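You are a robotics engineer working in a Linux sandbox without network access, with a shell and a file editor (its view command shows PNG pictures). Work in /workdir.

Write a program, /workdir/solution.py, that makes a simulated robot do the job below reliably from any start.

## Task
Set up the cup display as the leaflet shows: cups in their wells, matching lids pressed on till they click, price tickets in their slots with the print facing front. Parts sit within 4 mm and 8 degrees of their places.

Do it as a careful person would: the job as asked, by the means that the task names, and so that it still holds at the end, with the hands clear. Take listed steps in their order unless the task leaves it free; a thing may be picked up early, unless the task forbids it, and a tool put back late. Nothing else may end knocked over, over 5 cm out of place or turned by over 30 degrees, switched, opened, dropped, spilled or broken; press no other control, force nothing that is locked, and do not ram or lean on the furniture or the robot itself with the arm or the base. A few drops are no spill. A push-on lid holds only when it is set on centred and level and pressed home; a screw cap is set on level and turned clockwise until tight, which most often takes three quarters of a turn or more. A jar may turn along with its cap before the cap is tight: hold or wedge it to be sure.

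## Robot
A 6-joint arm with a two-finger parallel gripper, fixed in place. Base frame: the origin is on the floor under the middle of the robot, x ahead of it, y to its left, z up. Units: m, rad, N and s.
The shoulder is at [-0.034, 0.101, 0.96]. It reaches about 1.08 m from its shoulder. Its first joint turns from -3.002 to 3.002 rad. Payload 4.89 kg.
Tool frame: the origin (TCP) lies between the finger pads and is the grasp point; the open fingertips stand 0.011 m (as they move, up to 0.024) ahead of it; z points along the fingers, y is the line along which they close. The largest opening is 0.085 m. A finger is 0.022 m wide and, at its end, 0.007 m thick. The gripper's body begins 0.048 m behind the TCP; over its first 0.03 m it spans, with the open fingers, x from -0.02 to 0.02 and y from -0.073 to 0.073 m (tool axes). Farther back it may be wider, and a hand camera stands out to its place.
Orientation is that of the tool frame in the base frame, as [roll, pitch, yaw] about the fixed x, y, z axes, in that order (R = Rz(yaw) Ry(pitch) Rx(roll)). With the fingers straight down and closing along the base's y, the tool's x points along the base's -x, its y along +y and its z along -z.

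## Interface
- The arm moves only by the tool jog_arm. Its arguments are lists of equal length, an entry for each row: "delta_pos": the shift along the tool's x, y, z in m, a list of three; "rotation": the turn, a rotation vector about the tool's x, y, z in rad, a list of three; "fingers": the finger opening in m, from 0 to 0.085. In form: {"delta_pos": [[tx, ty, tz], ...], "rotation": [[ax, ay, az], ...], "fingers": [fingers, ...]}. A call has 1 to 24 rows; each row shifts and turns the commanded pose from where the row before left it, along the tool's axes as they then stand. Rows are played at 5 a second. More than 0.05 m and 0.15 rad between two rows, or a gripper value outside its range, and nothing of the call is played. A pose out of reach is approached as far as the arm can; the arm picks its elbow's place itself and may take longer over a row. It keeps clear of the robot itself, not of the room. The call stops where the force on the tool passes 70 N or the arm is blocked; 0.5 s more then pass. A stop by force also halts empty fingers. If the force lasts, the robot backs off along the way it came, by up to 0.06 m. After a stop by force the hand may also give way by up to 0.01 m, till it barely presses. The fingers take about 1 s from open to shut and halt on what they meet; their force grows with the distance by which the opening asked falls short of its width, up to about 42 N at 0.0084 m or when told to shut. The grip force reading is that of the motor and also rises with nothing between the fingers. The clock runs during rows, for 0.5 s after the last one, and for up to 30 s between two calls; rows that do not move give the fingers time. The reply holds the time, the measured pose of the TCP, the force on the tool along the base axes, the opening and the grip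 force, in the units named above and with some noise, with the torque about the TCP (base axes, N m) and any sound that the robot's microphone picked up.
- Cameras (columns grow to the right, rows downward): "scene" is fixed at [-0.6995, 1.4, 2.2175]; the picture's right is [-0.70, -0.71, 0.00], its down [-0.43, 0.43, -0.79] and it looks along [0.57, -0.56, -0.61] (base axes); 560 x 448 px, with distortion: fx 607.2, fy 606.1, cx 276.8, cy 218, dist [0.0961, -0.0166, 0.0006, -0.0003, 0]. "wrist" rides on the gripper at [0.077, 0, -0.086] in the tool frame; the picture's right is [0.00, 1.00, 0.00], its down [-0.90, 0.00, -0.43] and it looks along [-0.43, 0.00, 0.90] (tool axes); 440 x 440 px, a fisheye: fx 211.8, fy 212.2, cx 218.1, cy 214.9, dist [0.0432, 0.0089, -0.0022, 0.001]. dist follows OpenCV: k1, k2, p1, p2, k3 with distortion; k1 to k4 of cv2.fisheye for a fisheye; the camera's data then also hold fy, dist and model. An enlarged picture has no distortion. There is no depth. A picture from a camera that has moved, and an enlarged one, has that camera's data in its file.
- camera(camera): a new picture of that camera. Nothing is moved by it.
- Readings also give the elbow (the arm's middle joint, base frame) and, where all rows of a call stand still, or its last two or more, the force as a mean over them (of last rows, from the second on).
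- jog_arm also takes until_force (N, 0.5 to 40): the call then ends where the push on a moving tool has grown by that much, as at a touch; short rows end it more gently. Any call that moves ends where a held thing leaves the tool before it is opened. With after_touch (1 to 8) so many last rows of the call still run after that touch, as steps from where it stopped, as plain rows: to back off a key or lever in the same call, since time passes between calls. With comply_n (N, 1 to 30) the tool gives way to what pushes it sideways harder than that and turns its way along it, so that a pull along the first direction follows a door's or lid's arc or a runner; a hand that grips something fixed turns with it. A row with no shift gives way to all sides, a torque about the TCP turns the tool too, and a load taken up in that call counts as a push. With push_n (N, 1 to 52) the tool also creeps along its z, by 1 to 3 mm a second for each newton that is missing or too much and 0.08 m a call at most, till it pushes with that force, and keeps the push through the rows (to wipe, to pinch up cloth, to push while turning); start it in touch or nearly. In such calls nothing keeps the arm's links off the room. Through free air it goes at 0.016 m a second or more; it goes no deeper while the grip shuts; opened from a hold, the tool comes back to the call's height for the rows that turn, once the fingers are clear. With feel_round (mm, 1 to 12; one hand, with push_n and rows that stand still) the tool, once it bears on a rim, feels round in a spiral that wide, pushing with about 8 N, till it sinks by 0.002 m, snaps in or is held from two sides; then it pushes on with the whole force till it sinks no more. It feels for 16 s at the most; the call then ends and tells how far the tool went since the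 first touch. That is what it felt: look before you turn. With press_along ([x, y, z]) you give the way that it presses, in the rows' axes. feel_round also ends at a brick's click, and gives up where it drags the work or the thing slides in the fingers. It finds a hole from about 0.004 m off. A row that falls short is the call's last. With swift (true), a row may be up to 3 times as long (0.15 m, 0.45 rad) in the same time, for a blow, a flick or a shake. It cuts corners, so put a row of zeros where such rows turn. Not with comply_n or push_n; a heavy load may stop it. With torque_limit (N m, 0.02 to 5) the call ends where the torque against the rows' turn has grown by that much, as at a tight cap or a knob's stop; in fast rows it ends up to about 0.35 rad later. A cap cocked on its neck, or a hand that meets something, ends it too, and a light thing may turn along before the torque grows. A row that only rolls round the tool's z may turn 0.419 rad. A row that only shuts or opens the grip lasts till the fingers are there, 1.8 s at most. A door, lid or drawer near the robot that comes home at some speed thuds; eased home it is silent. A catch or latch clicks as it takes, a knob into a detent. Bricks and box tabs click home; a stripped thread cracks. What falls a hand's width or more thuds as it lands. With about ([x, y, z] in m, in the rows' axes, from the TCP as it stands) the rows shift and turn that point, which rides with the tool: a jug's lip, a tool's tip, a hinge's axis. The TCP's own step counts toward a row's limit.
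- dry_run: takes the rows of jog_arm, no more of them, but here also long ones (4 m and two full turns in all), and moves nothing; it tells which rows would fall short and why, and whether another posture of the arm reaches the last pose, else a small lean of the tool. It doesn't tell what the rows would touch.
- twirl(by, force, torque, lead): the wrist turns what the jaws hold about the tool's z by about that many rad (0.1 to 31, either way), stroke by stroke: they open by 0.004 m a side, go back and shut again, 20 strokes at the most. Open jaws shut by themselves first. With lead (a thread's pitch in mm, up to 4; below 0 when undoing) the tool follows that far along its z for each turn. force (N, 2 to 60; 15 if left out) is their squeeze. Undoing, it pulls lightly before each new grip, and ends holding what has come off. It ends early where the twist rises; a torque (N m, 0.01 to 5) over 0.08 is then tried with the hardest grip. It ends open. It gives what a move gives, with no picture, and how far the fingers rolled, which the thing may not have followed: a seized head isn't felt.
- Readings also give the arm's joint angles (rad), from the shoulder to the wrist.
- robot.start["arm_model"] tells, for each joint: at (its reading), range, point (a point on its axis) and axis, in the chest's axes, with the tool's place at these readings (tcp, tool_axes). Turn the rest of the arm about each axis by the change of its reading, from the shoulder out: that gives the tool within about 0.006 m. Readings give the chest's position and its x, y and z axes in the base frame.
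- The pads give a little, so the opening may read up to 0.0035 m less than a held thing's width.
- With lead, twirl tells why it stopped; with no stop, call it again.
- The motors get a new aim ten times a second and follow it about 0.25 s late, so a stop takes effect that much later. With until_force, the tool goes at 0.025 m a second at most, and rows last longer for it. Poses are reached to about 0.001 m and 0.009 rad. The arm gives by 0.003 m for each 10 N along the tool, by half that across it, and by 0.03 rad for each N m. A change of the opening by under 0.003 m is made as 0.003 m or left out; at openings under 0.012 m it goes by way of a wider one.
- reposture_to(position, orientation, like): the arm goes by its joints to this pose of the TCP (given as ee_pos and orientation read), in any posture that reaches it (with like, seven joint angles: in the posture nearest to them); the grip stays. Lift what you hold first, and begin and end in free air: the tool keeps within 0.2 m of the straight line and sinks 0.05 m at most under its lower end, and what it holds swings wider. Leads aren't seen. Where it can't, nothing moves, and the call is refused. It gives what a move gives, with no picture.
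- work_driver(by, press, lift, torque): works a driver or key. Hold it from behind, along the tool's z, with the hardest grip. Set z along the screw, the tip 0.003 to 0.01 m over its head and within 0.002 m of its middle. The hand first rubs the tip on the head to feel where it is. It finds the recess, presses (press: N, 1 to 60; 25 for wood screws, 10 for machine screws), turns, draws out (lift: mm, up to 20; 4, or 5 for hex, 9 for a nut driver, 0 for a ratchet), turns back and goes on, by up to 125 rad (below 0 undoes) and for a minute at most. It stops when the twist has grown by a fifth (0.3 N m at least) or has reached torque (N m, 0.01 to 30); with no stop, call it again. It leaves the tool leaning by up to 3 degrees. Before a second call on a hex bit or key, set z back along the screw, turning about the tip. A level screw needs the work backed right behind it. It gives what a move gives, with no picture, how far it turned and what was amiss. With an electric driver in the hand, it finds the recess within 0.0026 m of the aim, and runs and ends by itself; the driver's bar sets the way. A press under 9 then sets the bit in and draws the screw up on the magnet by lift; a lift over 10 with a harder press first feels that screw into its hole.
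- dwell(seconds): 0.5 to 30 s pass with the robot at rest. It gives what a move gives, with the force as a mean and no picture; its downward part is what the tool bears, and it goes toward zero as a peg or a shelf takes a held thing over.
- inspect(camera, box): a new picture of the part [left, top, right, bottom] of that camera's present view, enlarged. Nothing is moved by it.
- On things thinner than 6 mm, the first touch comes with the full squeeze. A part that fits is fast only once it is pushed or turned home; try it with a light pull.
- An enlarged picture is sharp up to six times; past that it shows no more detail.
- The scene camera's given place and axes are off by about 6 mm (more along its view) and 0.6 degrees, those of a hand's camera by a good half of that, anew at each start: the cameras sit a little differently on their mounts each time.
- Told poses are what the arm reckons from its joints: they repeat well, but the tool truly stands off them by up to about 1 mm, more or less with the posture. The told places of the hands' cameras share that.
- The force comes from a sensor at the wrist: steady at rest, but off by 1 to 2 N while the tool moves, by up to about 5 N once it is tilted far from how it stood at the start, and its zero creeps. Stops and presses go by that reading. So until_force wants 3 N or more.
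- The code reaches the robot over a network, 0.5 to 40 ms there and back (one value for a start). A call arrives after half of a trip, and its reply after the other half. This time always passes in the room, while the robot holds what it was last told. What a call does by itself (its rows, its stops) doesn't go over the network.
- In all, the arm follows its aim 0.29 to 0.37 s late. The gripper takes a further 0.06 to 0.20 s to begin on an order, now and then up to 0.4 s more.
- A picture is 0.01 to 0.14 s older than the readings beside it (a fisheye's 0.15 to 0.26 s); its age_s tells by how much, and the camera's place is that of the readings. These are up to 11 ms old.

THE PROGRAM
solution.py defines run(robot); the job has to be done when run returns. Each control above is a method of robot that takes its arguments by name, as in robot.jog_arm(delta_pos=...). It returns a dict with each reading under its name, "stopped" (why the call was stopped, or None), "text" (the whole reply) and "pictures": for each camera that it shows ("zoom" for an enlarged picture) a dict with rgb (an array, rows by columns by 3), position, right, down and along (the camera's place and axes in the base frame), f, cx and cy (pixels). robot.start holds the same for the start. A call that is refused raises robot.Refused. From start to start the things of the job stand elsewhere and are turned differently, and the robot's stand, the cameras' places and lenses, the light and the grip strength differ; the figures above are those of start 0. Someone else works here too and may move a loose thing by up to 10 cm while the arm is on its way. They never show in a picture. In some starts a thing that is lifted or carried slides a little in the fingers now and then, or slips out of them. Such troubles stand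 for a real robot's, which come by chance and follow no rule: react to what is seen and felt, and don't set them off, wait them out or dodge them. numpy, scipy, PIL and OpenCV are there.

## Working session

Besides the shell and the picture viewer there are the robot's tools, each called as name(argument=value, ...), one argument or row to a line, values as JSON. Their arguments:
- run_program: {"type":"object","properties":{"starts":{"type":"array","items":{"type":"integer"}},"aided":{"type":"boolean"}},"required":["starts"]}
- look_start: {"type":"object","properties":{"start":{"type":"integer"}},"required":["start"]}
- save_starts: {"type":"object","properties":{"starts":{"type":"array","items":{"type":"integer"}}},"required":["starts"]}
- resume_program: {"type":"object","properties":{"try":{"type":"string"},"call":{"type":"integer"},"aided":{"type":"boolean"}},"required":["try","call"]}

Start 0 reads:
t: 0.0
ee_pos: [0.3192, 0.4265, 0.9953]
orientation: [-3.141, 0.0, -3.138]
contact_force: [0.0, 0.0, 0.0]
wrist_torque: [0.0, 0.0, 0.0]
opening: 0.0853
finger_force: 0.0
joint angles: [0.754, 0.042, 0.0, 1.915, 1.957, 1.571, 0.749]
elbow: [0.068, 0.017, 1.385]
chest position: [-0.0001, -0.0001, 0.96]
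chest axes: [[1.0, 0.0, 0.0], [0.0, 1.0, 0.0], [0.0, 0.0, 1.0]]
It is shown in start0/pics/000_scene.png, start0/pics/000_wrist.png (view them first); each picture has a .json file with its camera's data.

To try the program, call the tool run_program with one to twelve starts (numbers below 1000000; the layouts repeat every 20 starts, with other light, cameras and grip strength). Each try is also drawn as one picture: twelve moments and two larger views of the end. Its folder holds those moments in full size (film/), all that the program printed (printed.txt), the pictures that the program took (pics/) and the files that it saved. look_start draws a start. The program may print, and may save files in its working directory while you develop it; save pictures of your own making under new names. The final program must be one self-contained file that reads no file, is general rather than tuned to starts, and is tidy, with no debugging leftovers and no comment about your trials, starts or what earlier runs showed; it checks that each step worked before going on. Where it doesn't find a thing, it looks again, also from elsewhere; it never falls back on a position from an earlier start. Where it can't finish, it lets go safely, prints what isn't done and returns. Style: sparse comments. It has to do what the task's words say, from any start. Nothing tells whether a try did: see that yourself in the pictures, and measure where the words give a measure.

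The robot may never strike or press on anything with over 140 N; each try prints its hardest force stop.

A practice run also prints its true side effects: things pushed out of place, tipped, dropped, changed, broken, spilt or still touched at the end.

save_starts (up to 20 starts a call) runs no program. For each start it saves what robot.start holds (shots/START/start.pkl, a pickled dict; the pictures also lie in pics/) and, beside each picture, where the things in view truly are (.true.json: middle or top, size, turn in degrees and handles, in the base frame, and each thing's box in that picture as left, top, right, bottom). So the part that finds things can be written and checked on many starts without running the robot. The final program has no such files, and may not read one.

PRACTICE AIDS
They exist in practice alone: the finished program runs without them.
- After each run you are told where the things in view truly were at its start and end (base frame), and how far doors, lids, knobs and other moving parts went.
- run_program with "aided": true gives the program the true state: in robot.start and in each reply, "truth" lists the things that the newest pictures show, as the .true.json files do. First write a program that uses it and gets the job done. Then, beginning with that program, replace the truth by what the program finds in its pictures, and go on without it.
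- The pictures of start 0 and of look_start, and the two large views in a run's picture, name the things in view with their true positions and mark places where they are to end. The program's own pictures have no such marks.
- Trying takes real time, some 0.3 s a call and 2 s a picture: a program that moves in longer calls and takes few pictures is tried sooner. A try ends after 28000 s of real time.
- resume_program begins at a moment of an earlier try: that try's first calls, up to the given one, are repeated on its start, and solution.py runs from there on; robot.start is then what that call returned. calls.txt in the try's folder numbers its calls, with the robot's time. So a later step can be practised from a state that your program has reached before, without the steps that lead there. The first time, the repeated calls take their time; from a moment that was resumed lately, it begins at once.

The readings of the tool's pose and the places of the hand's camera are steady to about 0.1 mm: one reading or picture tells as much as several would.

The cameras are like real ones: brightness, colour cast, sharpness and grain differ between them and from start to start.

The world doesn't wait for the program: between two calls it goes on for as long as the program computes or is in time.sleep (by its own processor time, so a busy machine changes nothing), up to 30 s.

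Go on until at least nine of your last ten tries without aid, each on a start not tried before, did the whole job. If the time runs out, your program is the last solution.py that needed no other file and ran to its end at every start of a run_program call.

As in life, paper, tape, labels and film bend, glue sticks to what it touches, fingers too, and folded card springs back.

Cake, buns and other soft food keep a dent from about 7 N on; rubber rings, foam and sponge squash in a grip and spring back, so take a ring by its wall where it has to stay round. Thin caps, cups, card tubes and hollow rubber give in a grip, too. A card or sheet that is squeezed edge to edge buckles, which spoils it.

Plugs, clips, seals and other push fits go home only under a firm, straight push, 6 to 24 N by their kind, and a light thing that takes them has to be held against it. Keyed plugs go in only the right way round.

```bash
cd /workdir; ls -laR . | head -50; cat start0/pics/*.json; nproc; free -g; python3 -V
```

```text
.:
total 16
drwxr-xr-x  4 agent agent 4096 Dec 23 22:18 .
drwxr-xr-x 22 root  root  4096 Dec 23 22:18 ..
drwxr-xr-x  2 agent agent 4096 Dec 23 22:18 pics
drwxr-xr-x  3 agent agent 4096 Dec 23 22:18 start0

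./pics:
total 8
drwxr-xr-x 2 agent agent 4096 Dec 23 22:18 .
drwxr-xr-x 4 agent agent 4096 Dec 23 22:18 ..

./start0:
total 12
drwxr-xr-x 3 agent agent 4096 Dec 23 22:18 .
drwxr-xr-x 4 agent agent 4096 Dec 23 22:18 ..
drwxr-xr-x 2 agent agent 4096 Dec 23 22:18 pics

./start0/pics:
total 636
drwxr-xr-x 2 agent agent   4096 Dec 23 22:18 .
drwxr-xr-x 3 agent agent   4096 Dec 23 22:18 ..
-rw-r--r-- 1 agent agent    274 Jan  1  1970 000_scene.json
-rw-r--r-- 1 agent agent 335932 Jan  1  1970 000_scene.png
-rw-r--r-- 1 agent agent    270 Jan  1  1970 000_wrist.json
-rw-r--r-- 1 agent agent 291976 Jan  1  1970 000_wrist.png
{"position": [-0.6995, 1.4, 2.2175], "right": [-0.7008, -0.7134, 0.0], "down": [-0.4346, 0.4269, -0.793], "along": [0.5657, -0.5557, -0.6092], "f": 607.2, "cx": 276.8, "cy": 218.0, "fy": 606.1, "dist": [0.0961, -0.0166, 0.0006, -0.0003, 0], "model": "radial", "age_s": 0.03}{"position": [0.2421, 0.4263, 1.0814], "right": [-0.0048, 1.0, -0.0009], "down": [0.9019, 0.0048, 0.4318], "along": [0.4318, 0.0012, -0.902], "f": 211.8, "cx": 218.1, "cy": 214.9, "fy": 212.2, "dist": [0.0432, 0.0089, -0.0022, 0.001], "model": "fisheye", "age_s": 0.217}2
               total        used        free      shared  buff/cache   available
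Mem:               3           0           3           0           0           3
Swap:              0           0           0
Python 3.13.15
```

View /workdir/start0/pics/000_scene.png

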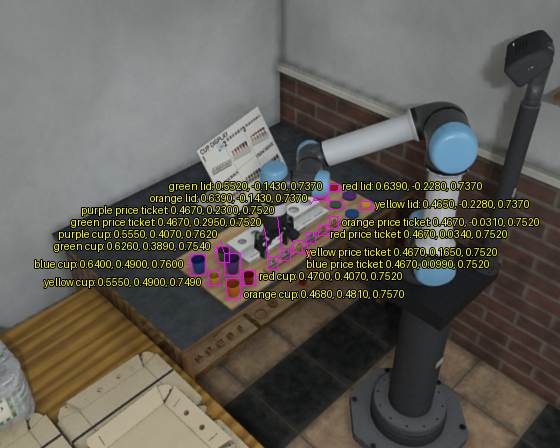

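View /workdir/start0/pics/000_wrist.png

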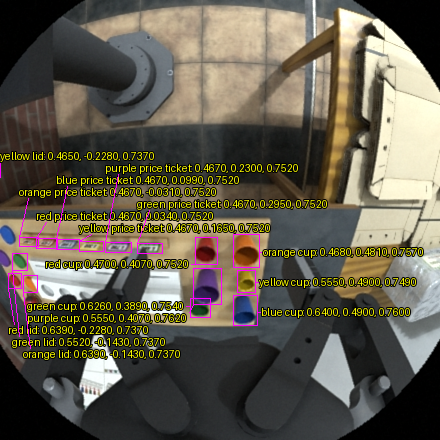

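save_starts(
  starts=[0,1,2,3,4,5,6,7,8,9,10,11,12,13,14,15,16,17,18,19],
)

```text
shots/0: start.pkl, pics/000_scene.true.json, pics/000_wrist.true.json
shots/1: start.pkl, pics/000_scene.true.json, pics/000_wrist.true.json
shots/2: start.pkl, pics/000_scene.true.json, pics/000_wrist.true.json
shots/3: start.pkl, pics/000_scene.true.json, pics/000_wrist.true.json
shots/4: start.pkl, pics/000_scene.true.json, pics/000_wrist.true.json
shots/5: start.pkl, pics/000_scene.true.json, pics/000_wrist.true.json
shots/6: start.pkl, pics/000_scene.true.json, pics/000_wrist.true.json
shots/7: start.pkl, pics/000_scene.true.json, pics/000_wrist.true.json
shots/8: start.pkl, pics/000_scene.true.json, pics/000_wrist.true.json
shots/9: start.pkl, pics/000_scene.true.json, pics/000_wrist.true.json
shots/10: start.pkl, pics/000_scene.true.json, pics/000_wrist.true.json
shots/11: start.pkl, pics/000_scene.true.json, pics/000_wrist.true.json
shots/12: start.pkl, pics/000_scene.true.json, pics/000_wrist.true.json
shots/13: start.pkl, pics/000_scene.true.json, pics/000_wrist.true.json
shots/14: start.pkl, pics/000_scene.true.json, pics/000_wrist.true.json
shots/15: start.pkl, pics/000_scene.true.json, pics/000_wrist.true.json
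shots/16: start.pkl, pics/000_scene.true.json, pics/000_wrist.true.json
shots/17: start.pkl, pics/000_scene.true.json, pics/000_wrist.true.json
shots/18: start.pkl, pics/000_scene.true.json, pics/000_wrist.true.json
shots/19: start.pkl, pics/000_scene.true.json, pics/000_wrist.true.json
```

look_start(
  start=1,
)

```text
t: 0.0
ee_pos: [0.6089, -0.2098, 1.0507]
orientation: [3.142, 0.0, 3.141]
contact_force: [0.0, 0.0, 0.0]
wrist_torque: [0.0, 0.0, 0.0]
opening: 0.0851
finger_force: 0.0
joint angles: [-0.595, 0.211, 0.0, 1.573, 1.784, 1.571, -0.593]
elbow: [0.1379, -0.0439, 1.376]
chest position: [-0.0, -0.0001, 0.9601]
chest axes: [[1.0, 0.0, 0.0], [0.0, 1.0, 0.0], [0.0, 0.0, 1.0]]
pictures: runs/002_start1/pics/000_scene.png, runs/002_start1/pics/000_wrist.png
```

View /workdir/runs/002_start1/pics/000_scene.png

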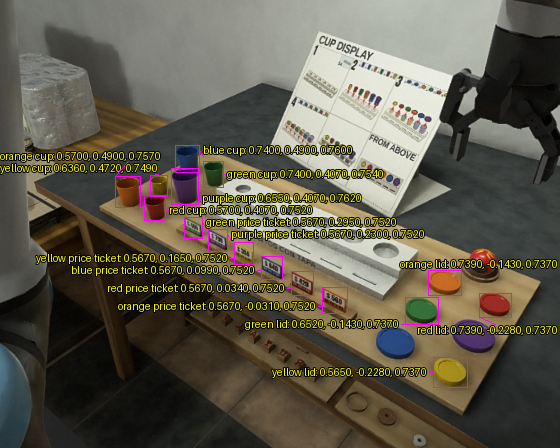

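View /workdir/runs/002_start1/pics/000_wrist.png

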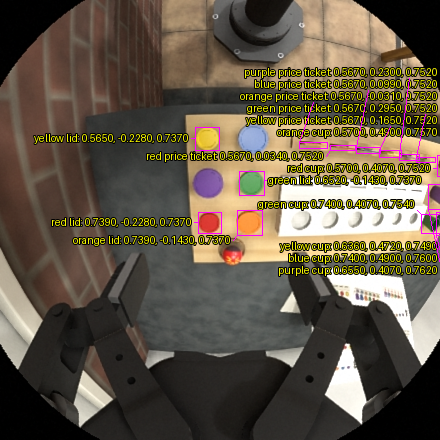

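```bash
cd /workdir; ls -R shots/0 runs; cat shots/0/pics/000_scene.true.json; echo; python3 -c "
import pickle
d=pickle.load(open('shots/0/start.pkl','rb'))
for k,v in d.items():
    if k=='pictures':
        for c,p in v.items(): print(c,{a:(b if a!='rgb' else b.shape) for a,b in p.items()})
    else: print(k,v)
"; pip list 2>/dev/null
```

```text
runs:
002_start1

runs/002_start1:
pics

runs/002_start1/pics:
000_scene.json
000_scene.png
000_wrist.json
000_wrist.png

shots/0:
pics
start.pkl

shots/0/pics:
000_scene.json
000_scene.png
000_scene.true.json
000_wrist.json
000_wrist.png
000_wrist.true.json
{"time_s": 0.0, "things": [{"name": "yellow cup", "centre": [0.555, 0.49, 0.749], "size": [0.037, 0.037, 0.034], "yaw": -90.0, "tilt": 0, "foot_top_z": [0.732, 0.766], "box": [208, 271, 219, 285]}, {"name": "red cup", "centre": [0.47, 0.407, 0.752], "size": [0.04, 0.04, 0.039], "yaw": -90.0, "tilt": 0, "foot_top_z": [0.732, 0.771], "box": [243, 270, 255, 285]}, {"name": "green cup", "centre": [0.626, 0.389, 0.754], "size": [0.044, 0.044, 0.044], "yaw": 16.0, "tilt": 0, "foot_top_z": [0.732, 0.776], "box": [217, 246, 229, 262]}, {"name": "orange cup", "centre": [0.468, 0.481, 0.757], "size": [0.048, 0.048, 0.05], "yaw": -63.0, "tilt": 0, "foot_top_z": [0.732, 0.782], "box": [226, 278, 240, 298]}, {"name": "blue cup", "centre": [0.64, 0.49, 0.76], "size": [0.051, 0.051, 0.055], "yaw": -90.0, "tilt": 0, "foot_top_z": [0.732, 0.787], "box": [190, 254, 205, 275]}, {"name": "purple cup", "centre": [0.555, 0.407, 0.762], "size": [0.054, 0.054, 0.06], "yaw": -90.0, "tilt": 0, "foot_top_z": [0.732, 0.792], "box": [224, 253, 240, 275]}, {"name": "yellow price ticket", "centre": [0.467, 0.165, 0.752], "size": [0.044, 0.002, 0.036], "yaw": -90.0, "tilt": 0, "foot_top_z": [0.734, 0.77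], "box": [293, 240, 302, 252]}, {"name": "red price ticket", "centre": [0.467, 0.034, 0.752], "size": [0.044, 0.002, 0.036], "yaw": -90.0, "tilt": 0, "foot_top_z": [0.734, 0.77], "box": [318, 225, 326, 235]}, {"name": "green price ticket", "centre": [0.467, 0.295, 0.752], "size": [0.044, 0.002, 0.036], "yaw": -90.0, "tilt": 0, "foot_top_z": [0.734, 0.77], "box": [268, 257, 277, 269]}, {"name": "orange price ticket", "centre": [0.467, -0.031, 0.752], "size": [0.044, 0.002, 0.036], "yaw": -90.0, "tilt": 0, "foot_top_z": [0.734, 0.77], "box": [329, 216, 338, 228]}, {"name": "blue price ticket", "centre": [0.467, 0.099, 0.752], "size": [0.044, 0.002, 0.036], "yaw": -90.0, "tilt": 0, "foot_top_z": [0.734, 0.77], "box": [306, 232, 315, 243]}, {"name": "purple price ticket", "centre": [0.467, 0.23, 0.752], "size": [0.044, 0.002, 0.036], "yaw": -90.0, "tilt": 0, "foot_top_z": [0.734, 0.77], "box": [281, 248, 290, 260]}, {"name": "yellow lid", "centre": [0.465, -0.228, 0.737], "size": [0.043, 0.043, 0.009], "yaw": -90.0, "tilt": 0, "foot_top_z": [0.732, 0.741], "box": [361, 201, 371, 209]}, {"name": "red lid", "centre": [0.639, -0.228, 0.737], "size": [0.046, 0.046, 0.009], "yaw": -90.0, "tilt": 0, "foot_top_z": [0.732, 0.741], "box": [329, 184, 338, 191]}, {"name": "green lid", "centre": [0.552, -0.143, 0.737], "size": [0.05, 0.05, 0.009], "yaw": -90.0, "tilt": 0, "foot_top_z": [0.732, 0.741], "box": [329, 200, 342, 209]}, {"name": "orange lid", "centre": [0.639, -0.143, 0.737], "size": [0.054, 0.054, 0.009], "yaw": -90.0, "tilt": 0, "foot_top_z": [0.732, 0.741], "box": [314, 197, 326, 200]}]}
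stopped None
text t: 0.0
ee_pos: [0.3192, 0.4265, 0.9953]
orientation: [-3.141, 0.0, -3.138]
contact_force: [0.0, 0.0, 0.0]
wrist_torque: [0.0, 0.0, 0.0]
opening: 0.0853
finger_force: 0.0
joint angles: [0.754, 0.042, 0.0, 1.915, 1.957, 1.571, 0.749]
elbow: [0.068, 0.017, 1.385]
chest position: [-0.0001, -0.0001, 0.96]
chest axes: [[1.0, 0.0, 0.0], [0.0, 1.0, 0.0], [0.0, 0.0, 1.0]]
t 0.0
ee_pos [0.3192, 0.4265, 0.9953]
orientation [-3.141, 0.0, -3.138]
contact_force [0.0, 0.0, 0.0]
wrist_torque [0.0, 0.0, 0.0]
opening 0.0853
finger_force 0.0
joint angles [0.754, 0.042, 0.0, 1.915, 1.957, 1.571, 0.749]
elbow [0.068, 0.017, 1.385]
chest position [-0.0001, -0.0001, 0.96]
chest axes [[1.0, 0.0, 0.0], [0.0, 1.0, 0.0], [0.0, 0.0, 1.0]]
scene {'position': array([-0.6995,  1.4   ,  2.2175]), 'right': array([-0.7008, -0.7134,  0.    ]), 'down': array([-0.4346,  0.4269, -0.793 ]), 'along': array([ 0.5657, -0.5557, -0.6092]), 'f': 607.2, 'cx': 276.8, 'cy': 218.0, 'fy': 606.1, 'dist': array([ 0.0961, -0.0166,  0.0006, -0.0003,  0.    ]), 'model': 'radial', 'age_s': 0.03, 'rgb': (448, 560, 3)}
wrist {'position': array([0.2421, 0.4263, 1.0814]), 'right': array([-4.8e-03,  1.0e+00, -9.0e-04]), 'down': array([0.9019, 0.0048, 0.4318]), 'along': array([ 0.4318,  0.0012, -0.902 ]), 'f': 211.8, 'cx': 218.1, 'cy': 214.9, 'fy': 212.2, 'dist': array([ 0.0432,  0.0089, -0.0022,  0.001 ]), 'model': 'fisheye', 'age_s': 0.217, 'rgb': (440, 440, 3)}
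arm_model {'at': [0.75311, 0.04119, 0.0, 1.9148, 1.95617, 1.57115, 0.7491], 'range': [[-2.96706, 2.96706], [-1.65806, 1.95477], [0.0, 0.0], [0.03491, 2.86234], [-1.15192, 4.76475], [-2.96706, 2.96706], [-3.05433, 3.05433]], 'point': [[0.06, 0.0, 0.0], [-0.0344, 0.1007, 0.0], [-0.0344, 0.1007, 0.0], [0.068, 0.0171, 0.4246], [0.333, 0.2656, 0.2773], [0.2462, 0.3582, 0.2773], [0.3191, 0.4266, 0.1773]], 'axis': [[0.0, 0.0, 1.0], [-0.684, 0.7295, 0.0], [0.0, 0.0, 0.0], [-0.684, 0.7295, 0.0], [0.684, -0.7295, 0.0], [-0.7295, -0.684, -0.0001], [0.0003, -0.0001, -1.0]], 'slides': [False, False, False, False, False, False, False], 'tcp': [0.3192, 0.4266, 0.0353], 'tool_axes': [[-1.0, -0.0041, -0.0003], [-0.0041, 1.0, -0.0001], [0.0003, -0.0001, -1.0]]}
```

```bash
cd /workdir; mkdir -p tmp; python3 -c "
import pickle,numpy as np,cv2
for part in range(4):
  rows=[]
  for cam in ['scene','wrist']:
    pass
  ims=[]
  for s in range(part*6,min(20,part*6+6)):
    d=pickle.load(open(f'shots/{s}/start.pkl','rb'))
    im=d['pictures']['scene']['rgb'].copy()
    c=np.zeros((480,640,3),np.uint8); c[:im.shape[0],:im.shape[1]]=im[:480,:640]
    cv2.putText(c,str(s),(5,25),0,1,(255,255,0),2)
    ims.append(c)
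  while len(ims)<6: ims.append(np.zeros_like(ims[0]))
  m=np.vstack([np.hstack(ims[:3]),np.hstack(ims[3:])])
  cv2.imwrite(f'tmp/m{part}.png',m[...,::-1])
for s in range(20):
    d=pickle.load(open(f'shots/{s}/start.pkl','rb'))
    p=d['pictures']
    print(s,d['ee_pos'],d['orientation'],d['chest position'],p['scene']['position'],p['scene']['rgb'].shape,p['scene']['f'],p['wrist']['rgb'].shape,p['wrist']['f'],p['wrist']['model'],p['wrist']['position']-d['ee_pos'])
"
```

```text
0 [0.3192, 0.4265, 0.9953] [-3.141, 0.0, -3.138] [-0.0001, -0.0001, 0.96] [-0.6995  1.4     2.2175] (448, 560, 3) 607.2 (440, 440, 3) 211.8 fisheye [-0.0771 -0.0002  0.0861]
1 [0.6089, -0.2098, 1.0507] [3.142, 0.0, 3.141] [-0.0, -0.0001, 0.9601] [ 0.0209 -0.3476  1.3582] (448, 560, 3) 527.4 (440, 440, 3) 211.8 fisheye [-0.0764  0.0003  0.0862]
2 [0.5113, -0.245, 0.9941] [-3.141, 0.0, 3.14] [-0.0001, 0.0001, 0.9601] [0.4033 0.6717 1.6444] (448, 560, 3) 471.6 (440, 440, 3) 211.8 fisheye [-0.0761  0.0002  0.0864]
3 [0.4714, -0.3422, 1.0541] [3.141, 0.0, -3.142] [0.0001, 0.0, 0.9599] [0.5554 0.49   1.6489] (448, 560, 3) 405.7 (440, 440, 3) 211.8 fisheye [-0.0764  0.0005  0.0864]
4 [0.5832, -0.111, 1.0093] [-3.142, 0.0, 3.141] [-0.0001, -0.0, 0.96] [0.1918 0.553  1.6353] (448, 560, 3) 515.8 (440, 440, 3) 211.8 fisheye [-0.0775 -0.0002  0.0865]
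5 [0.2976, 0.5401, 1.0792] [3.142, 0.0, -3.141] [-0.0001, 0.0001, 0.9602] [ 0.0837 -0.3438  1.597 ] (448, 560, 3) 452.8 (440, 440, 3) 211.8 fisheye [-0.0766  0.0004  0.0864]
6 [0.5623, 0.1973, 1.0784] [-3.142, 0.0, 3.141] [0.0, -0.0002, 0.96] [0.2449 0.6474 1.4564] (448, 560, 3) 489.6 (440, 440, 3) 211.8 fisheye [-0.0774 -0.0001  0.0865]
7 [0.4569, -0.152, 0.9885] [-3.14, 0.002, 3.141] [0.0, 0.0001, 0.9598] [0.2186 0.4676 1.6311] (448, 560, 3) 446.2 (440, 440, 3) 211.8 fisheye [-0.0766 -0.0002  0.0861]
8 [0.3411, 0.3615, 1.0714] [-3.141, 0.0, -3.14] [0.0, 0.0, 0.96] [0.4332 0.7821 1.4833] (448, 560, 3) 471.4 (440, 440, 3) 211.8 fisheye [-0.0773  0.0004  0.086 ]
9 [0.305, 0.3573, 1.0584] [-3.141, 0.0, -3.14] [-0.0, 0.0001, 0.9601] [0.2292 0.5868 1.6521] (448, 560, 3) 562.2 (440, 440, 3) 211.8 fisheye [-0.0771 -0.0004  0.0864]
10 [0.5379, -0.1868, 1.0439] [3.142, 0.0, 3.141] [-0.0, 0.0, 0.9599] [0.2508 0.5125 1.642 ] (448, 560, 3) 485.2 (440, 440, 3) 211.8 fisheye [-0.0762  0.0003  0.0862]
11 [0.4627, 0.3126, 1.0839] [3.142, 0.0, -3.14] [-0.0001, 0.0001, 0.96] [ 0.1757 -0.362   1.5476] (448, 560, 3) 425.3 (440, 440, 3) 211.8 fisheye [-7.62e-02 -1.00e-04  8.65e-02]
12 [0.5244, 0.198, 1.0612] [-3.141, 0.0, 3.141] [0.0002, 0.0, 0.96] [0.2999 0.7551 1.4337] (448, 560, 3) 493.1 (440, 440, 3) 211.8 fisheye [-0.0764 -0.0001  0.0862]
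13 [0.3893, 0.187, 1.0178] [3.14, -0.001, 3.139] [-0.0001, -0.0001, 0.9599] [0.41   0.8086 1.4342] (448, 560, 3) 508.5 (440, 440, 3) 211.8 fisheye [-0.0767 -0.0006  0.0863]
14 [0.5592, 0.0385, 1.054] [3.141, 0.0, 3.141] [-0.0, -0.0001, 0.9599] [0.5237 0.8731 1.3576] (448, 560, 3) 532.4 (440, 440, 3) 211.8 fisheye [-0.0768 -0.0003  0.0862]
15 [0.3738, -0.2686, 1.0795] [3.142, 0.0, 3.142] [-0.0, 0.0001, 0.9599] [0.5724 1.0235 1.6804] (448, 560, 3) 607.2 (440, 440, 3) 211.8 fisheye [-0.0768  0.0005  0.0861]
16 [0.4258, -0.1741, 0.9915] [-3.141, -0.002, 3.141] [0.0, 0.0001, 0.9599] [0.2531 0.5741 1.6018] (448, 560, 3) 468.6 (440, 440, 3) 211.8 fisheye [-0.0767  0.0008  0.0866]
17 [0.4045, 0.2785, 0.9989] [3.142, -0.002, -3.141] [0.0002, -0.0, 0.96] [0.381  0.6779 1.5556] (448, 560, 3) 530.6 (440, 440, 3) 211.8 fisheye [-0.0762  0.0002  0.0867]
18 [0.4551, 0.3379, 0.9867] [3.142, 0.0, 3.142] [0.0, -0.0001, 0.9602] [-0.0731  1.2964  1.922 ] (448, 560, 3) 607.2 (440, 440, 3) 211.8 fisheye [-0.0763 -0.0004  0.0864]
19 [0.6017, -0.0518, 1.0281] [3.141, 0.0, -3.142] [-0.0001, -0.0, 0.9601] [0.1564 0.5485 1.502 ] (448, 560, 3) 442.2 (440, 440, 3) 211.8 fisheye [-0.0766  0.      0.0861]
```

View /workdir/tmp/m0.png

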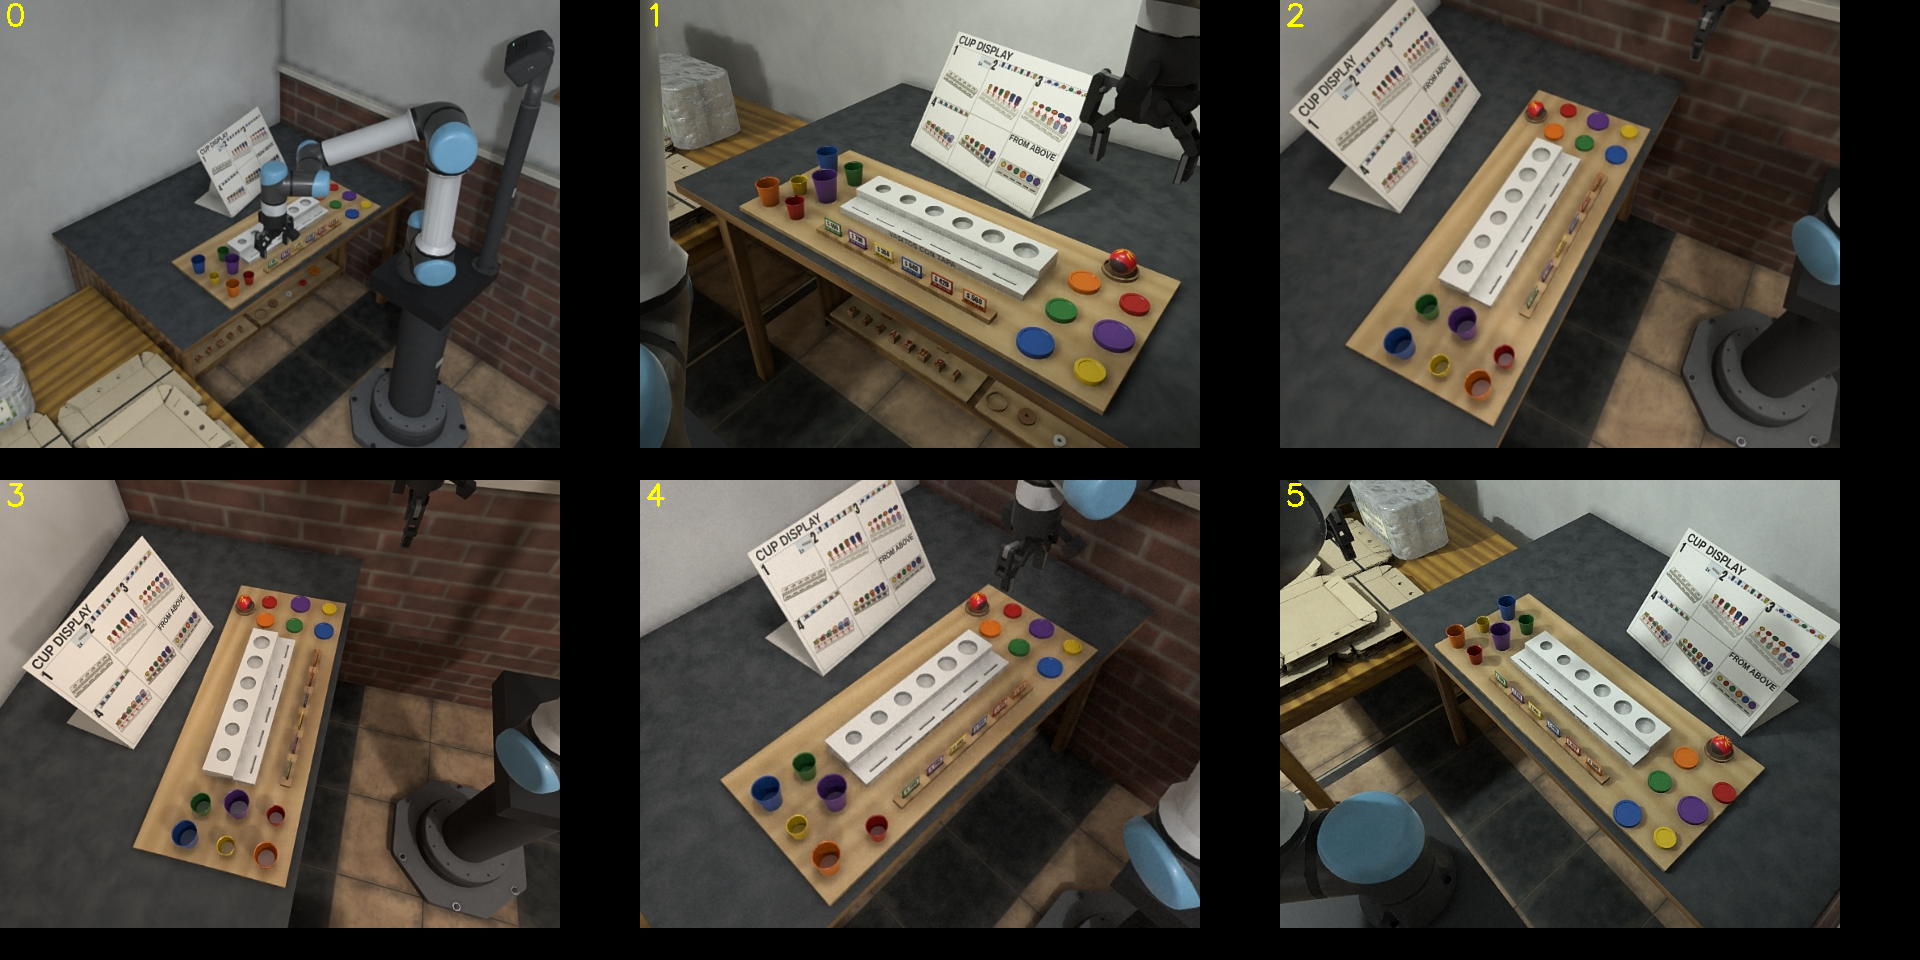

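View /workdir/tmp/m1.png

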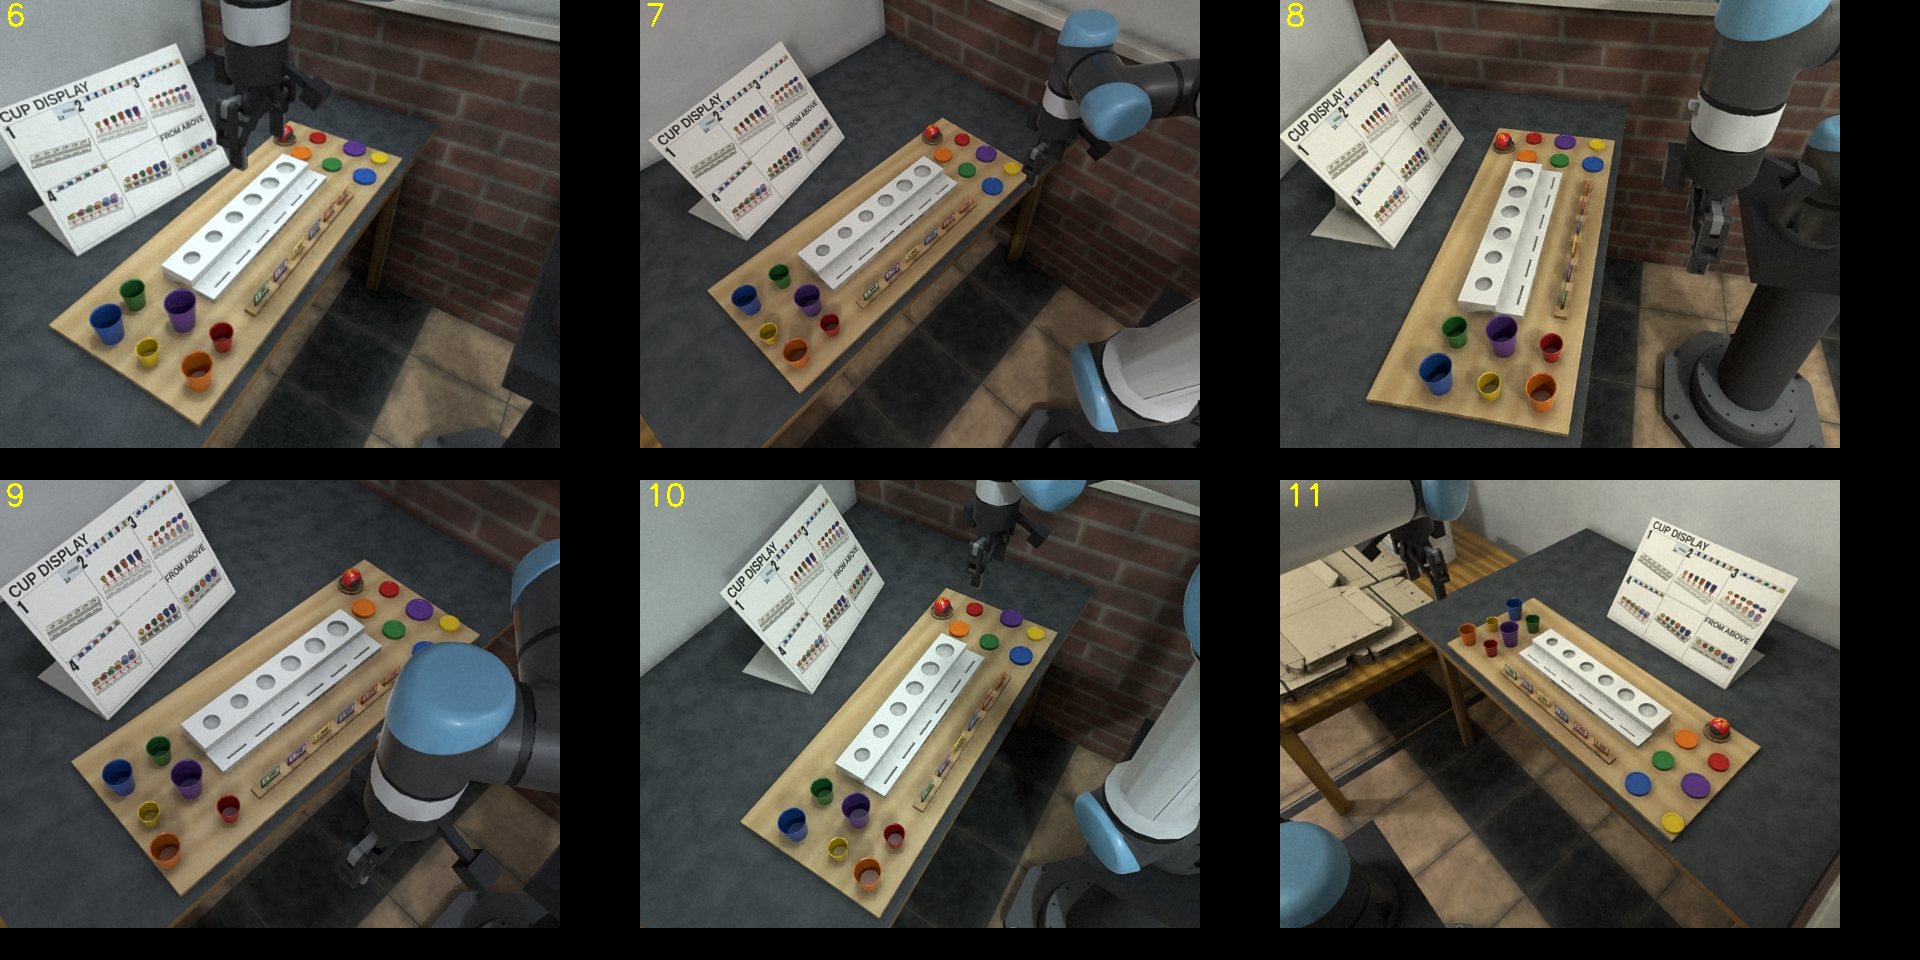

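View /workdir/tmp/m2.png

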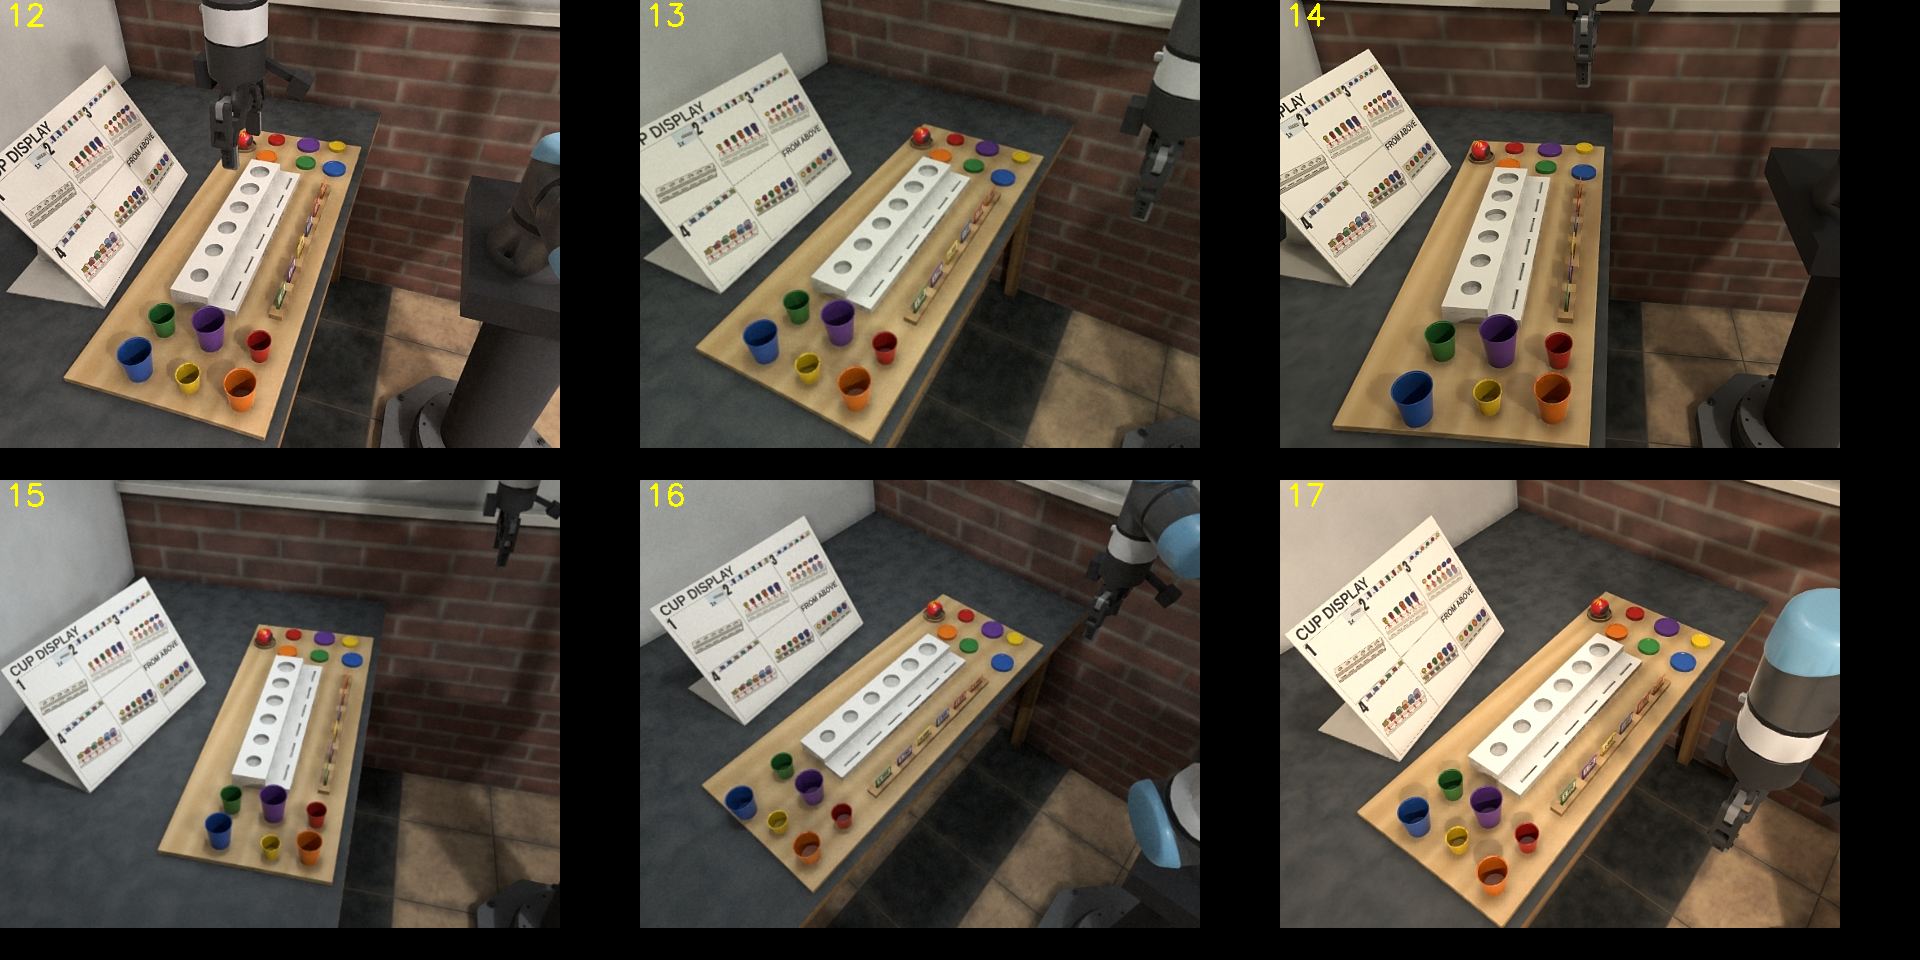

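```bash
cd /workdir; python3 -c "
import json
for s in range(20):
    T={}
    for c in ['scene','wrist']:
        for t in json.load(open(f'shots/{s}/pics/000_{c}.true.json'))['things']: T[t['name']]=t
    print('--',s,len(T))
    for kind in ['cup','lid','ticket']:
        print('  ',kind,' '.join('%s(%.3f %.3f %.3f %d)'%(n[0],*t['centre'],t['yaw']) for n,t in sorted(T.items()) if n.endswith(kind)))
    o=[t for n,t in T.items() if n.split()[-1] not in('cup','lid','ticket')]
    if o: print(o)
"
```

```text
-- 0 16
   cup b(0.640 0.490 0.760 -90) g(0.626 0.389 0.754 16) o(0.468 0.481 0.757 -63) p(0.555 0.407 0.762 -90) r(0.470 0.407 0.752 -90) y(0.555 0.490 0.749 -90)
   lid g(0.552 -0.143 0.737 -90) o(0.639 -0.143 0.737 -90) r(0.639 -0.228 0.737 -90) y(0.465 -0.228 0.737 -90)
   ticket b(0.467 0.099 0.752 -90) g(0.467 0.295 0.752 -90) o(0.467 -0.031 0.752 -90) p(0.467 0.230 0.752 -90) r(0.467 0.034 0.752 -90) y(0.467 0.165 0.752 -90)
-- 1 16
   cup b(0.740 0.490 0.760 -90) g(0.740 0.407 0.754 -90) o(0.570 0.490 0.757 -90) p(0.655 0.407 0.762 -90) r(0.570 0.407 0.752 -90) y(0.636 0.472 0.749 77)
   lid g(0.652 -0.143 0.737 -90) o(0.739 -0.143 0.737 -90) r(0.739 -0.228 0.737 -90) y(0.565 -0.228 0.737 -90)
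   ticket b(0.567 0.099 0.752 -90) g(0.567 0.295 0.752 -90) o(0.567 -0.031 0.752 -90) p(0.567 0.230 0.752 -90) r(0.567 0.034 0.752 -90) y(0.567 0.165 0.752 -90)
-- 2 16
   cup b(0.790 0.540 0.760 -90) g(0.790 0.457 0.754 -90) o(0.620 0.540 0.757 -90) p(0.705 0.457 0.762 -90) r(0.606 0.475 0.752 -46) y(0.705 0.540 0.749 -90)
   lid g(0.702 -0.093 0.737 -90) o(0.789 -0.093 0.737 -90) r(0.789 -0.178 0.737 -90) y(0.615 -0.178 0.737 -90)
   ticket b(0.617 0.149 0.752 -90) g(0.617 0.345 0.752 -90) o(0.617 0.019 0.752 -90) p(0.617 0.280 0.752 -90) r(0.617 0.084 0.752 -90) y(0.617 0.215 0.752 -90)
-- 3 16
   cup b(0.790 0.340 0.760 -90) g(0.782 0.272 0.754 -169) o(0.620 0.340 0.757 -90) p(0.705 0.257 0.762 -90) r(0.620 0.257 0.752 -90) y(0.705 0.340 0.749 -90)
   lid g(0.702 -0.293 0.737 -90) o(0.789 -0.293 0.737 -90) r(0.795 -0.364 0.737 -81) y(0.615 -0.378 0.737 -90)
   ticket b(0.617 -0.051 0.752 -90) g(0.617 0.145 0.752 -90) o(0.617 -0.181 0.752 -90) p(0.617 0.080 0.752 -90) r(0.617 -0.116 0.752 -90) y(0.617 0.015 0.752 -90)
-- 4 16
   cup b(0.690 0.440 0.760 -90) g(0.690 0.357 0.754 -90) o(0.520 0.440 0.757 -90) p(0.605 0.357 0.762 -90) r(0.502 0.344 0.752 43) y(0.605 0.440 0.749 -90)
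   lid g(0.602 -0.193 0.737 -90) o(0.689 -0.193 0.737 -90) r(0.689 -0.278 0.737 -90) y(0.515 -0.278 0.737 -90)
   ticket b(0.517 0.049 0.752 -90) g(0.517 0.245 0.752 -90) o(0.517 -0.081 0.752 -90) p(0.517 0.180 0.752 -90) r(0.517 -0.016 0.752 -90) y(0.517 0.115 0.752 -90)
-- 5 16
   cup b(0.640 0.490 0.760 -90) g(0.640 0.407 0.754 -90) o(0.470 0.490 0.757 -90) p(0.555 0.407 0.762 -90) r(0.470 0.407 0.752 -90) y(0.555 0.490 0.749 -90)
   lid g(0.552 -0.143 0.737 -90) o(0.639 -0.143 0.737 -90) r(0.631 -0.246 0.737 141) y(0.465 -0.228 0.737 -90)
   ticket b(0.467 0.099 0.752 -90) g(0.467 0.295 0.752 -90) o(0.467 -0.031 0.752 -90) p(0.467 0.230 0.752 -90) r(0.467 0.034 0.752 -90) y(0.467 0.165 0.752 -90)
-- 6 16
   cup b(0.740 0.390 0.760 -90) g(0.754 0.321 0.754 -56) o(0.561 0.378 0.757 -9) p(0.655 0.307 0.762 -90) r(0.570 0.307 0.752 -90) y(0.655 0.390 0.749 -90)
   lid g(0.652 -0.243 0.737 -90) o(0.739 -0.243 0.737 -90) r(0.739 -0.328 0.737 -90) y(0.565 -0.328 0.737 -90)
   ticket b(0.567 -0.001 0.752 -90) g(0.567 0.195 0.752 -90) o(0.567 -0.131 0.752 -90) p(0.567 0.130 0.752 -90) r(0.567 -0.066 0.752 -90) y(0.567 0.065 0.752 -90)
-- 7 16
   cup b(0.790 0.390 0.760 -90) g(0.790 0.307 0.754 -90) o(0.620 0.390 0.757 -90) p(0.691 0.304 0.762 12) r(0.620 0.307 0.752 -90) y(0.700 0.402 0.749 -145)
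   lid g(0.702 -0.243 0.737 -90) o(0.789 -0.243 0.737 -90) r(0.789 -0.328 0.737 -90) y(0.615 -0.328 0.737 -90)
   ticket b(0.617 -0.001 0.752 -90) g(0.617 0.195 0.752 -90) o(0.617 -0.131 0.752 -90) p(0.617 0.130 0.752 -90) r(0.617 -0.066 0.752 -90) y(0.617 0.065 0.752 -90)
-- 8 16
   cup b(0.690 0.440 0.760 -90) g(0.690 0.357 0.754 -90) o(0.520 0.440 0.757 -90) p(0.605 0.357 0.762 -90) r(0.520 0.357 0.752 -90) y(0.605 0.440 0.749 -90)
   lid g(0.602 -0.193 0.737 -90) o(0.689 -0.193 0.737 -90) r(0.689 -0.278 0.737 -90) y(0.515 -0.278 0.737 -90)
   ticket b(0.517 0.049 0.752 -90) g(0.517 0.245 0.752 -90) o(0.517 -0.081 0.752 -90) p(0.517 0.180 0.752 -90) r(0.517 -0.016 0.752 -90) y(0.517 0.115 0.752 -90)
-- 9 16
   cup b(0.740 0.490 0.760 -90) g(0.740 0.407 0.754 -90) o(0.580 0.508 0.757 -117) p(0.655 0.407 0.762 -90) r(0.569 0.388 0.752 -157) y(0.655 0.490 0.749 -90)
   lid g(0.652 -0.143 0.737 -90) o(0.739 -0.143 0.737 -90) r(0.739 -0.228 0.737 -90) y(0.582 -0.241 0.737 166)
   ticket b(0.567 0.099 0.752 -90) g(0.567 0.295 0.752 -90) o(0.567 -0.031 0.752 -90) p(0.567 0.230 0.752 -90) r(0.567 0.034 0.752 -90) y(0.567 0.165 0.752 -90)
-- 10 16
   cup b(0.640 0.340 0.760 -90) g(0.640 0.257 0.754 -90) o(0.470 0.340 0.757 -90) p(0.555 0.257 0.762 -90) r(0.470 0.257 0.752 -90) y(0.545 0.330 0.749 -72)
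   lid g(0.552 -0.293 0.737 -90) o(0.639 -0.293 0.737 -90) r(0.639 -0.378 0.737 -90) y(0.465 -0.378 0.737 -90)
   ticket b(0.467 -0.051 0.752 -90) g(0.467 0.145 0.752 -90) o(0.467 -0.181 0.752 -90) p(0.467 0.080 0.752 -90) r(0.467 -0.116 0.752 -90) y(0.467 0.015 0.752 -90)
-- 11 16
   cup b(0.790 0.490 0.760 -90) g(0.790 0.407 0.754 -90) o(0.620 0.490 0.757 -90) p(0.705 0.407 0.762 -90) r(0.637 0.407 0.752 -27) y(0.705 0.490 0.749 -90)
   lid g(0.702 -0.143 0.737 -90) o(0.789 -0.143 0.737 -90) r(0.789 -0.228 0.737 -90) y(0.597 -0.247 0.737 138)
   ticket b(0.617 0.099 0.752 -90) g(0.617 0.295 0.752 -90) o(0.617 -0.031 0.752 -90) p(0.617 0.230 0.752 -90) r(0.617 0.034 0.752 -90) y(0.617 0.165 0.752 -90)
-- 12 16
   cup b(0.640 0.390 0.760 -90) g(0.640 0.307 0.754 -90) o(0.470 0.390 0.757 -90) p(0.555 0.307 0.762 -90) r(0.470 0.307 0.752 -90) y(0.555 0.390 0.749 -90)
   lid g(0.538 -0.247 0.737 5) o(0.639 -0.243 0.737 -90) r(0.639 -0.328 0.737 -90) y(0.479 -0.341 0.737 -34)
   ticket b(0.467 -0.001 0.752 -90) g(0.467 0.195 0.752 -90) o(0.467 -0.131 0.752 -90) p(0.467 0.130 0.752 -90) r(0.467 -0.066 0.752 -90) y(0.467 0.065 0.752 -90)
-- 13 16
   cup b(0.840 0.490 0.760 -90) g(0.840 0.407 0.754 -90) o(0.670 0.490 0.757 -90) p(0.755 0.407 0.762 -90) r(0.670 0.407 0.752 -90) y(0.755 0.490 0.749 -90)
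   lid g(0.752 -0.143 0.737 -90) o(0.839 -0.143 0.737 -90) r(0.839 -0.228 0.737 -90) y(0.665 -0.228 0.737 -90)
   ticket b(0.667 0.099 0.752 -90) g(0.667 0.295 0.752 -90) o(0.667 -0.031 0.752 -90) p(0.667 0.230 0.752 -90) r(0.667 0.034 0.752 -90) y(0.667 0.165 0.752 -90)
-- 14 16
   cup b(0.745 0.459 0.760 -104) g(0.740 0.357 0.754 -90) o(0.570 0.440 0.757 -90) p(0.655 0.357 0.762 -90) r(0.570 0.357 0.752 -90) y(0.655 0.440 0.749 -90)
   lid g(0.652 -0.193 0.737 -90) o(0.739 -0.193 0.737 -90) r(0.739 -0.278 0.737 -90) y(0.569 -0.293 0.737 -168)
   ticket b(0.567 0.049 0.752 -90) g(0.567 0.245 0.752 -90) o(0.567 -0.081 0.752 -90) p(0.567 0.180 0.752 -90) r(0.567 -0.016 0.752 -90) y(0.567 0.115 0.752 -90)
-- 15 16
   cup b(0.840 0.340 0.760 -90) g(0.840 0.257 0.754 -90) o(0.670 0.340 0.757 -90) p(0.755 0.257 0.762 -90) r(0.670 0.257 0.752 -90) y(0.740 0.347 0.749 1)
   lid g(0.752 -0.293 0.737 -90) o(0.839 -0.293 0.737 -90) r(0.839 -0.378 0.737 -90) y(0.681 -0.374 0.737 92)
   ticket b(0.667 -0.051 0.752 -90) g(0.667 0.145 0.752 -90) o(0.667 -0.181 0.752 -90) p(0.667 0.080 0.752 -90) r(0.667 -0.116 0.752 -90) y(0.667 0.015 0.752 -90)
-- 16 16
   cup b(0.782 0.460 0.760 -69) g(0.790 0.357 0.754 -90) o(0.620 0.440 0.757 -90) p(0.705 0.357 0.762 -90) r(0.620 0.357 0.752 -90) y(0.705 0.440 0.749 -90)
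   lid g(0.715 -0.189 0.737 -99) o(0.789 -0.193 0.737 -90) r(0.789 -0.278 0.737 -90) y(0.637 -0.285 0.737 86)
   ticket b(0.617 0.049 0.752 -90) g(0.617 0.245 0.752 -90) o(0.617 -0.081 0.752 -90) p(0.617 0.180 0.752 -90) r(0.617 -0.016 0.752 -90) y(0.617 0.115 0.752 -90)
-- 17 16
   cup b(0.840 0.440 0.760 -90) g(0.840 0.357 0.754 -90) o(0.670 0.440 0.757 -90) p(0.755 0.357 0.762 -90) r(0.670 0.357 0.752 -90) y(0.760 0.426 0.749 -90)
   lid g(0.752 -0.193 0.737 -90) o(0.839 -0.193 0.737 -90) r(0.839 -0.278 0.737 -90) y(0.665 -0.278 0.737 -90)
   ticket b(0.667 0.049 0.752 -90) g(0.667 0.245 0.752 -90) o(0.667 -0.081 0.752 -90) p(0.667 0.180 0.752 -90) r(0.667 -0.016 0.752 -90) y(0.667 0.115 0.752 -90)
-- 18 16
   cup b(0.640 0.440 0.760 -90) g(0.640 0.357 0.754 -90) o(0.470 0.440 0.757 -90) p(0.555 0.357 0.762 -90) r(0.471 0.342 0.752 103) y(0.555 0.440 0.749 -90)
   lid g(0.552 -0.193 0.737 -90) o(0.639 -0.193 0.737 -90) r(0.639 -0.278 0.737 -90) y(0.465 -0.278 0.737 -90)
   ticket b(0.467 0.049 0.752 -90) g(0.467 0.245 0.752 -90) o(0.467 -0.081 0.752 -90) p(0.467 0.180 0.752 -90) r(0.467 -0.016 0.752 -90) y(0.467 0.115 0.752 -90)
-- 19 16
   cup b(0.834 0.421 0.760 8) g(0.830 0.342 0.754 105) o(0.670 0.440 0.757 -90) p(0.755 0.357 0.762 -90) r(0.687 0.330 0.752 -138) y(0.740 0.432 0.749 8)
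   lid g(0.752 -0.193 0.737 -90) o(0.839 -0.193 0.737 -90) r(0.839 -0.278 0.737 -90) y(0.665 -0.278 0.737 -90)
   ticket b(0.667 0.049 0.752 -90) g(0.667 0.245 0.752 -90) o(0.667 -0.081 0.752 -90) p(0.667 0.180 0.752 -90) r(0.667 -0.016 0.752 -90) y(0.667 0.115 0.752 -90)
```

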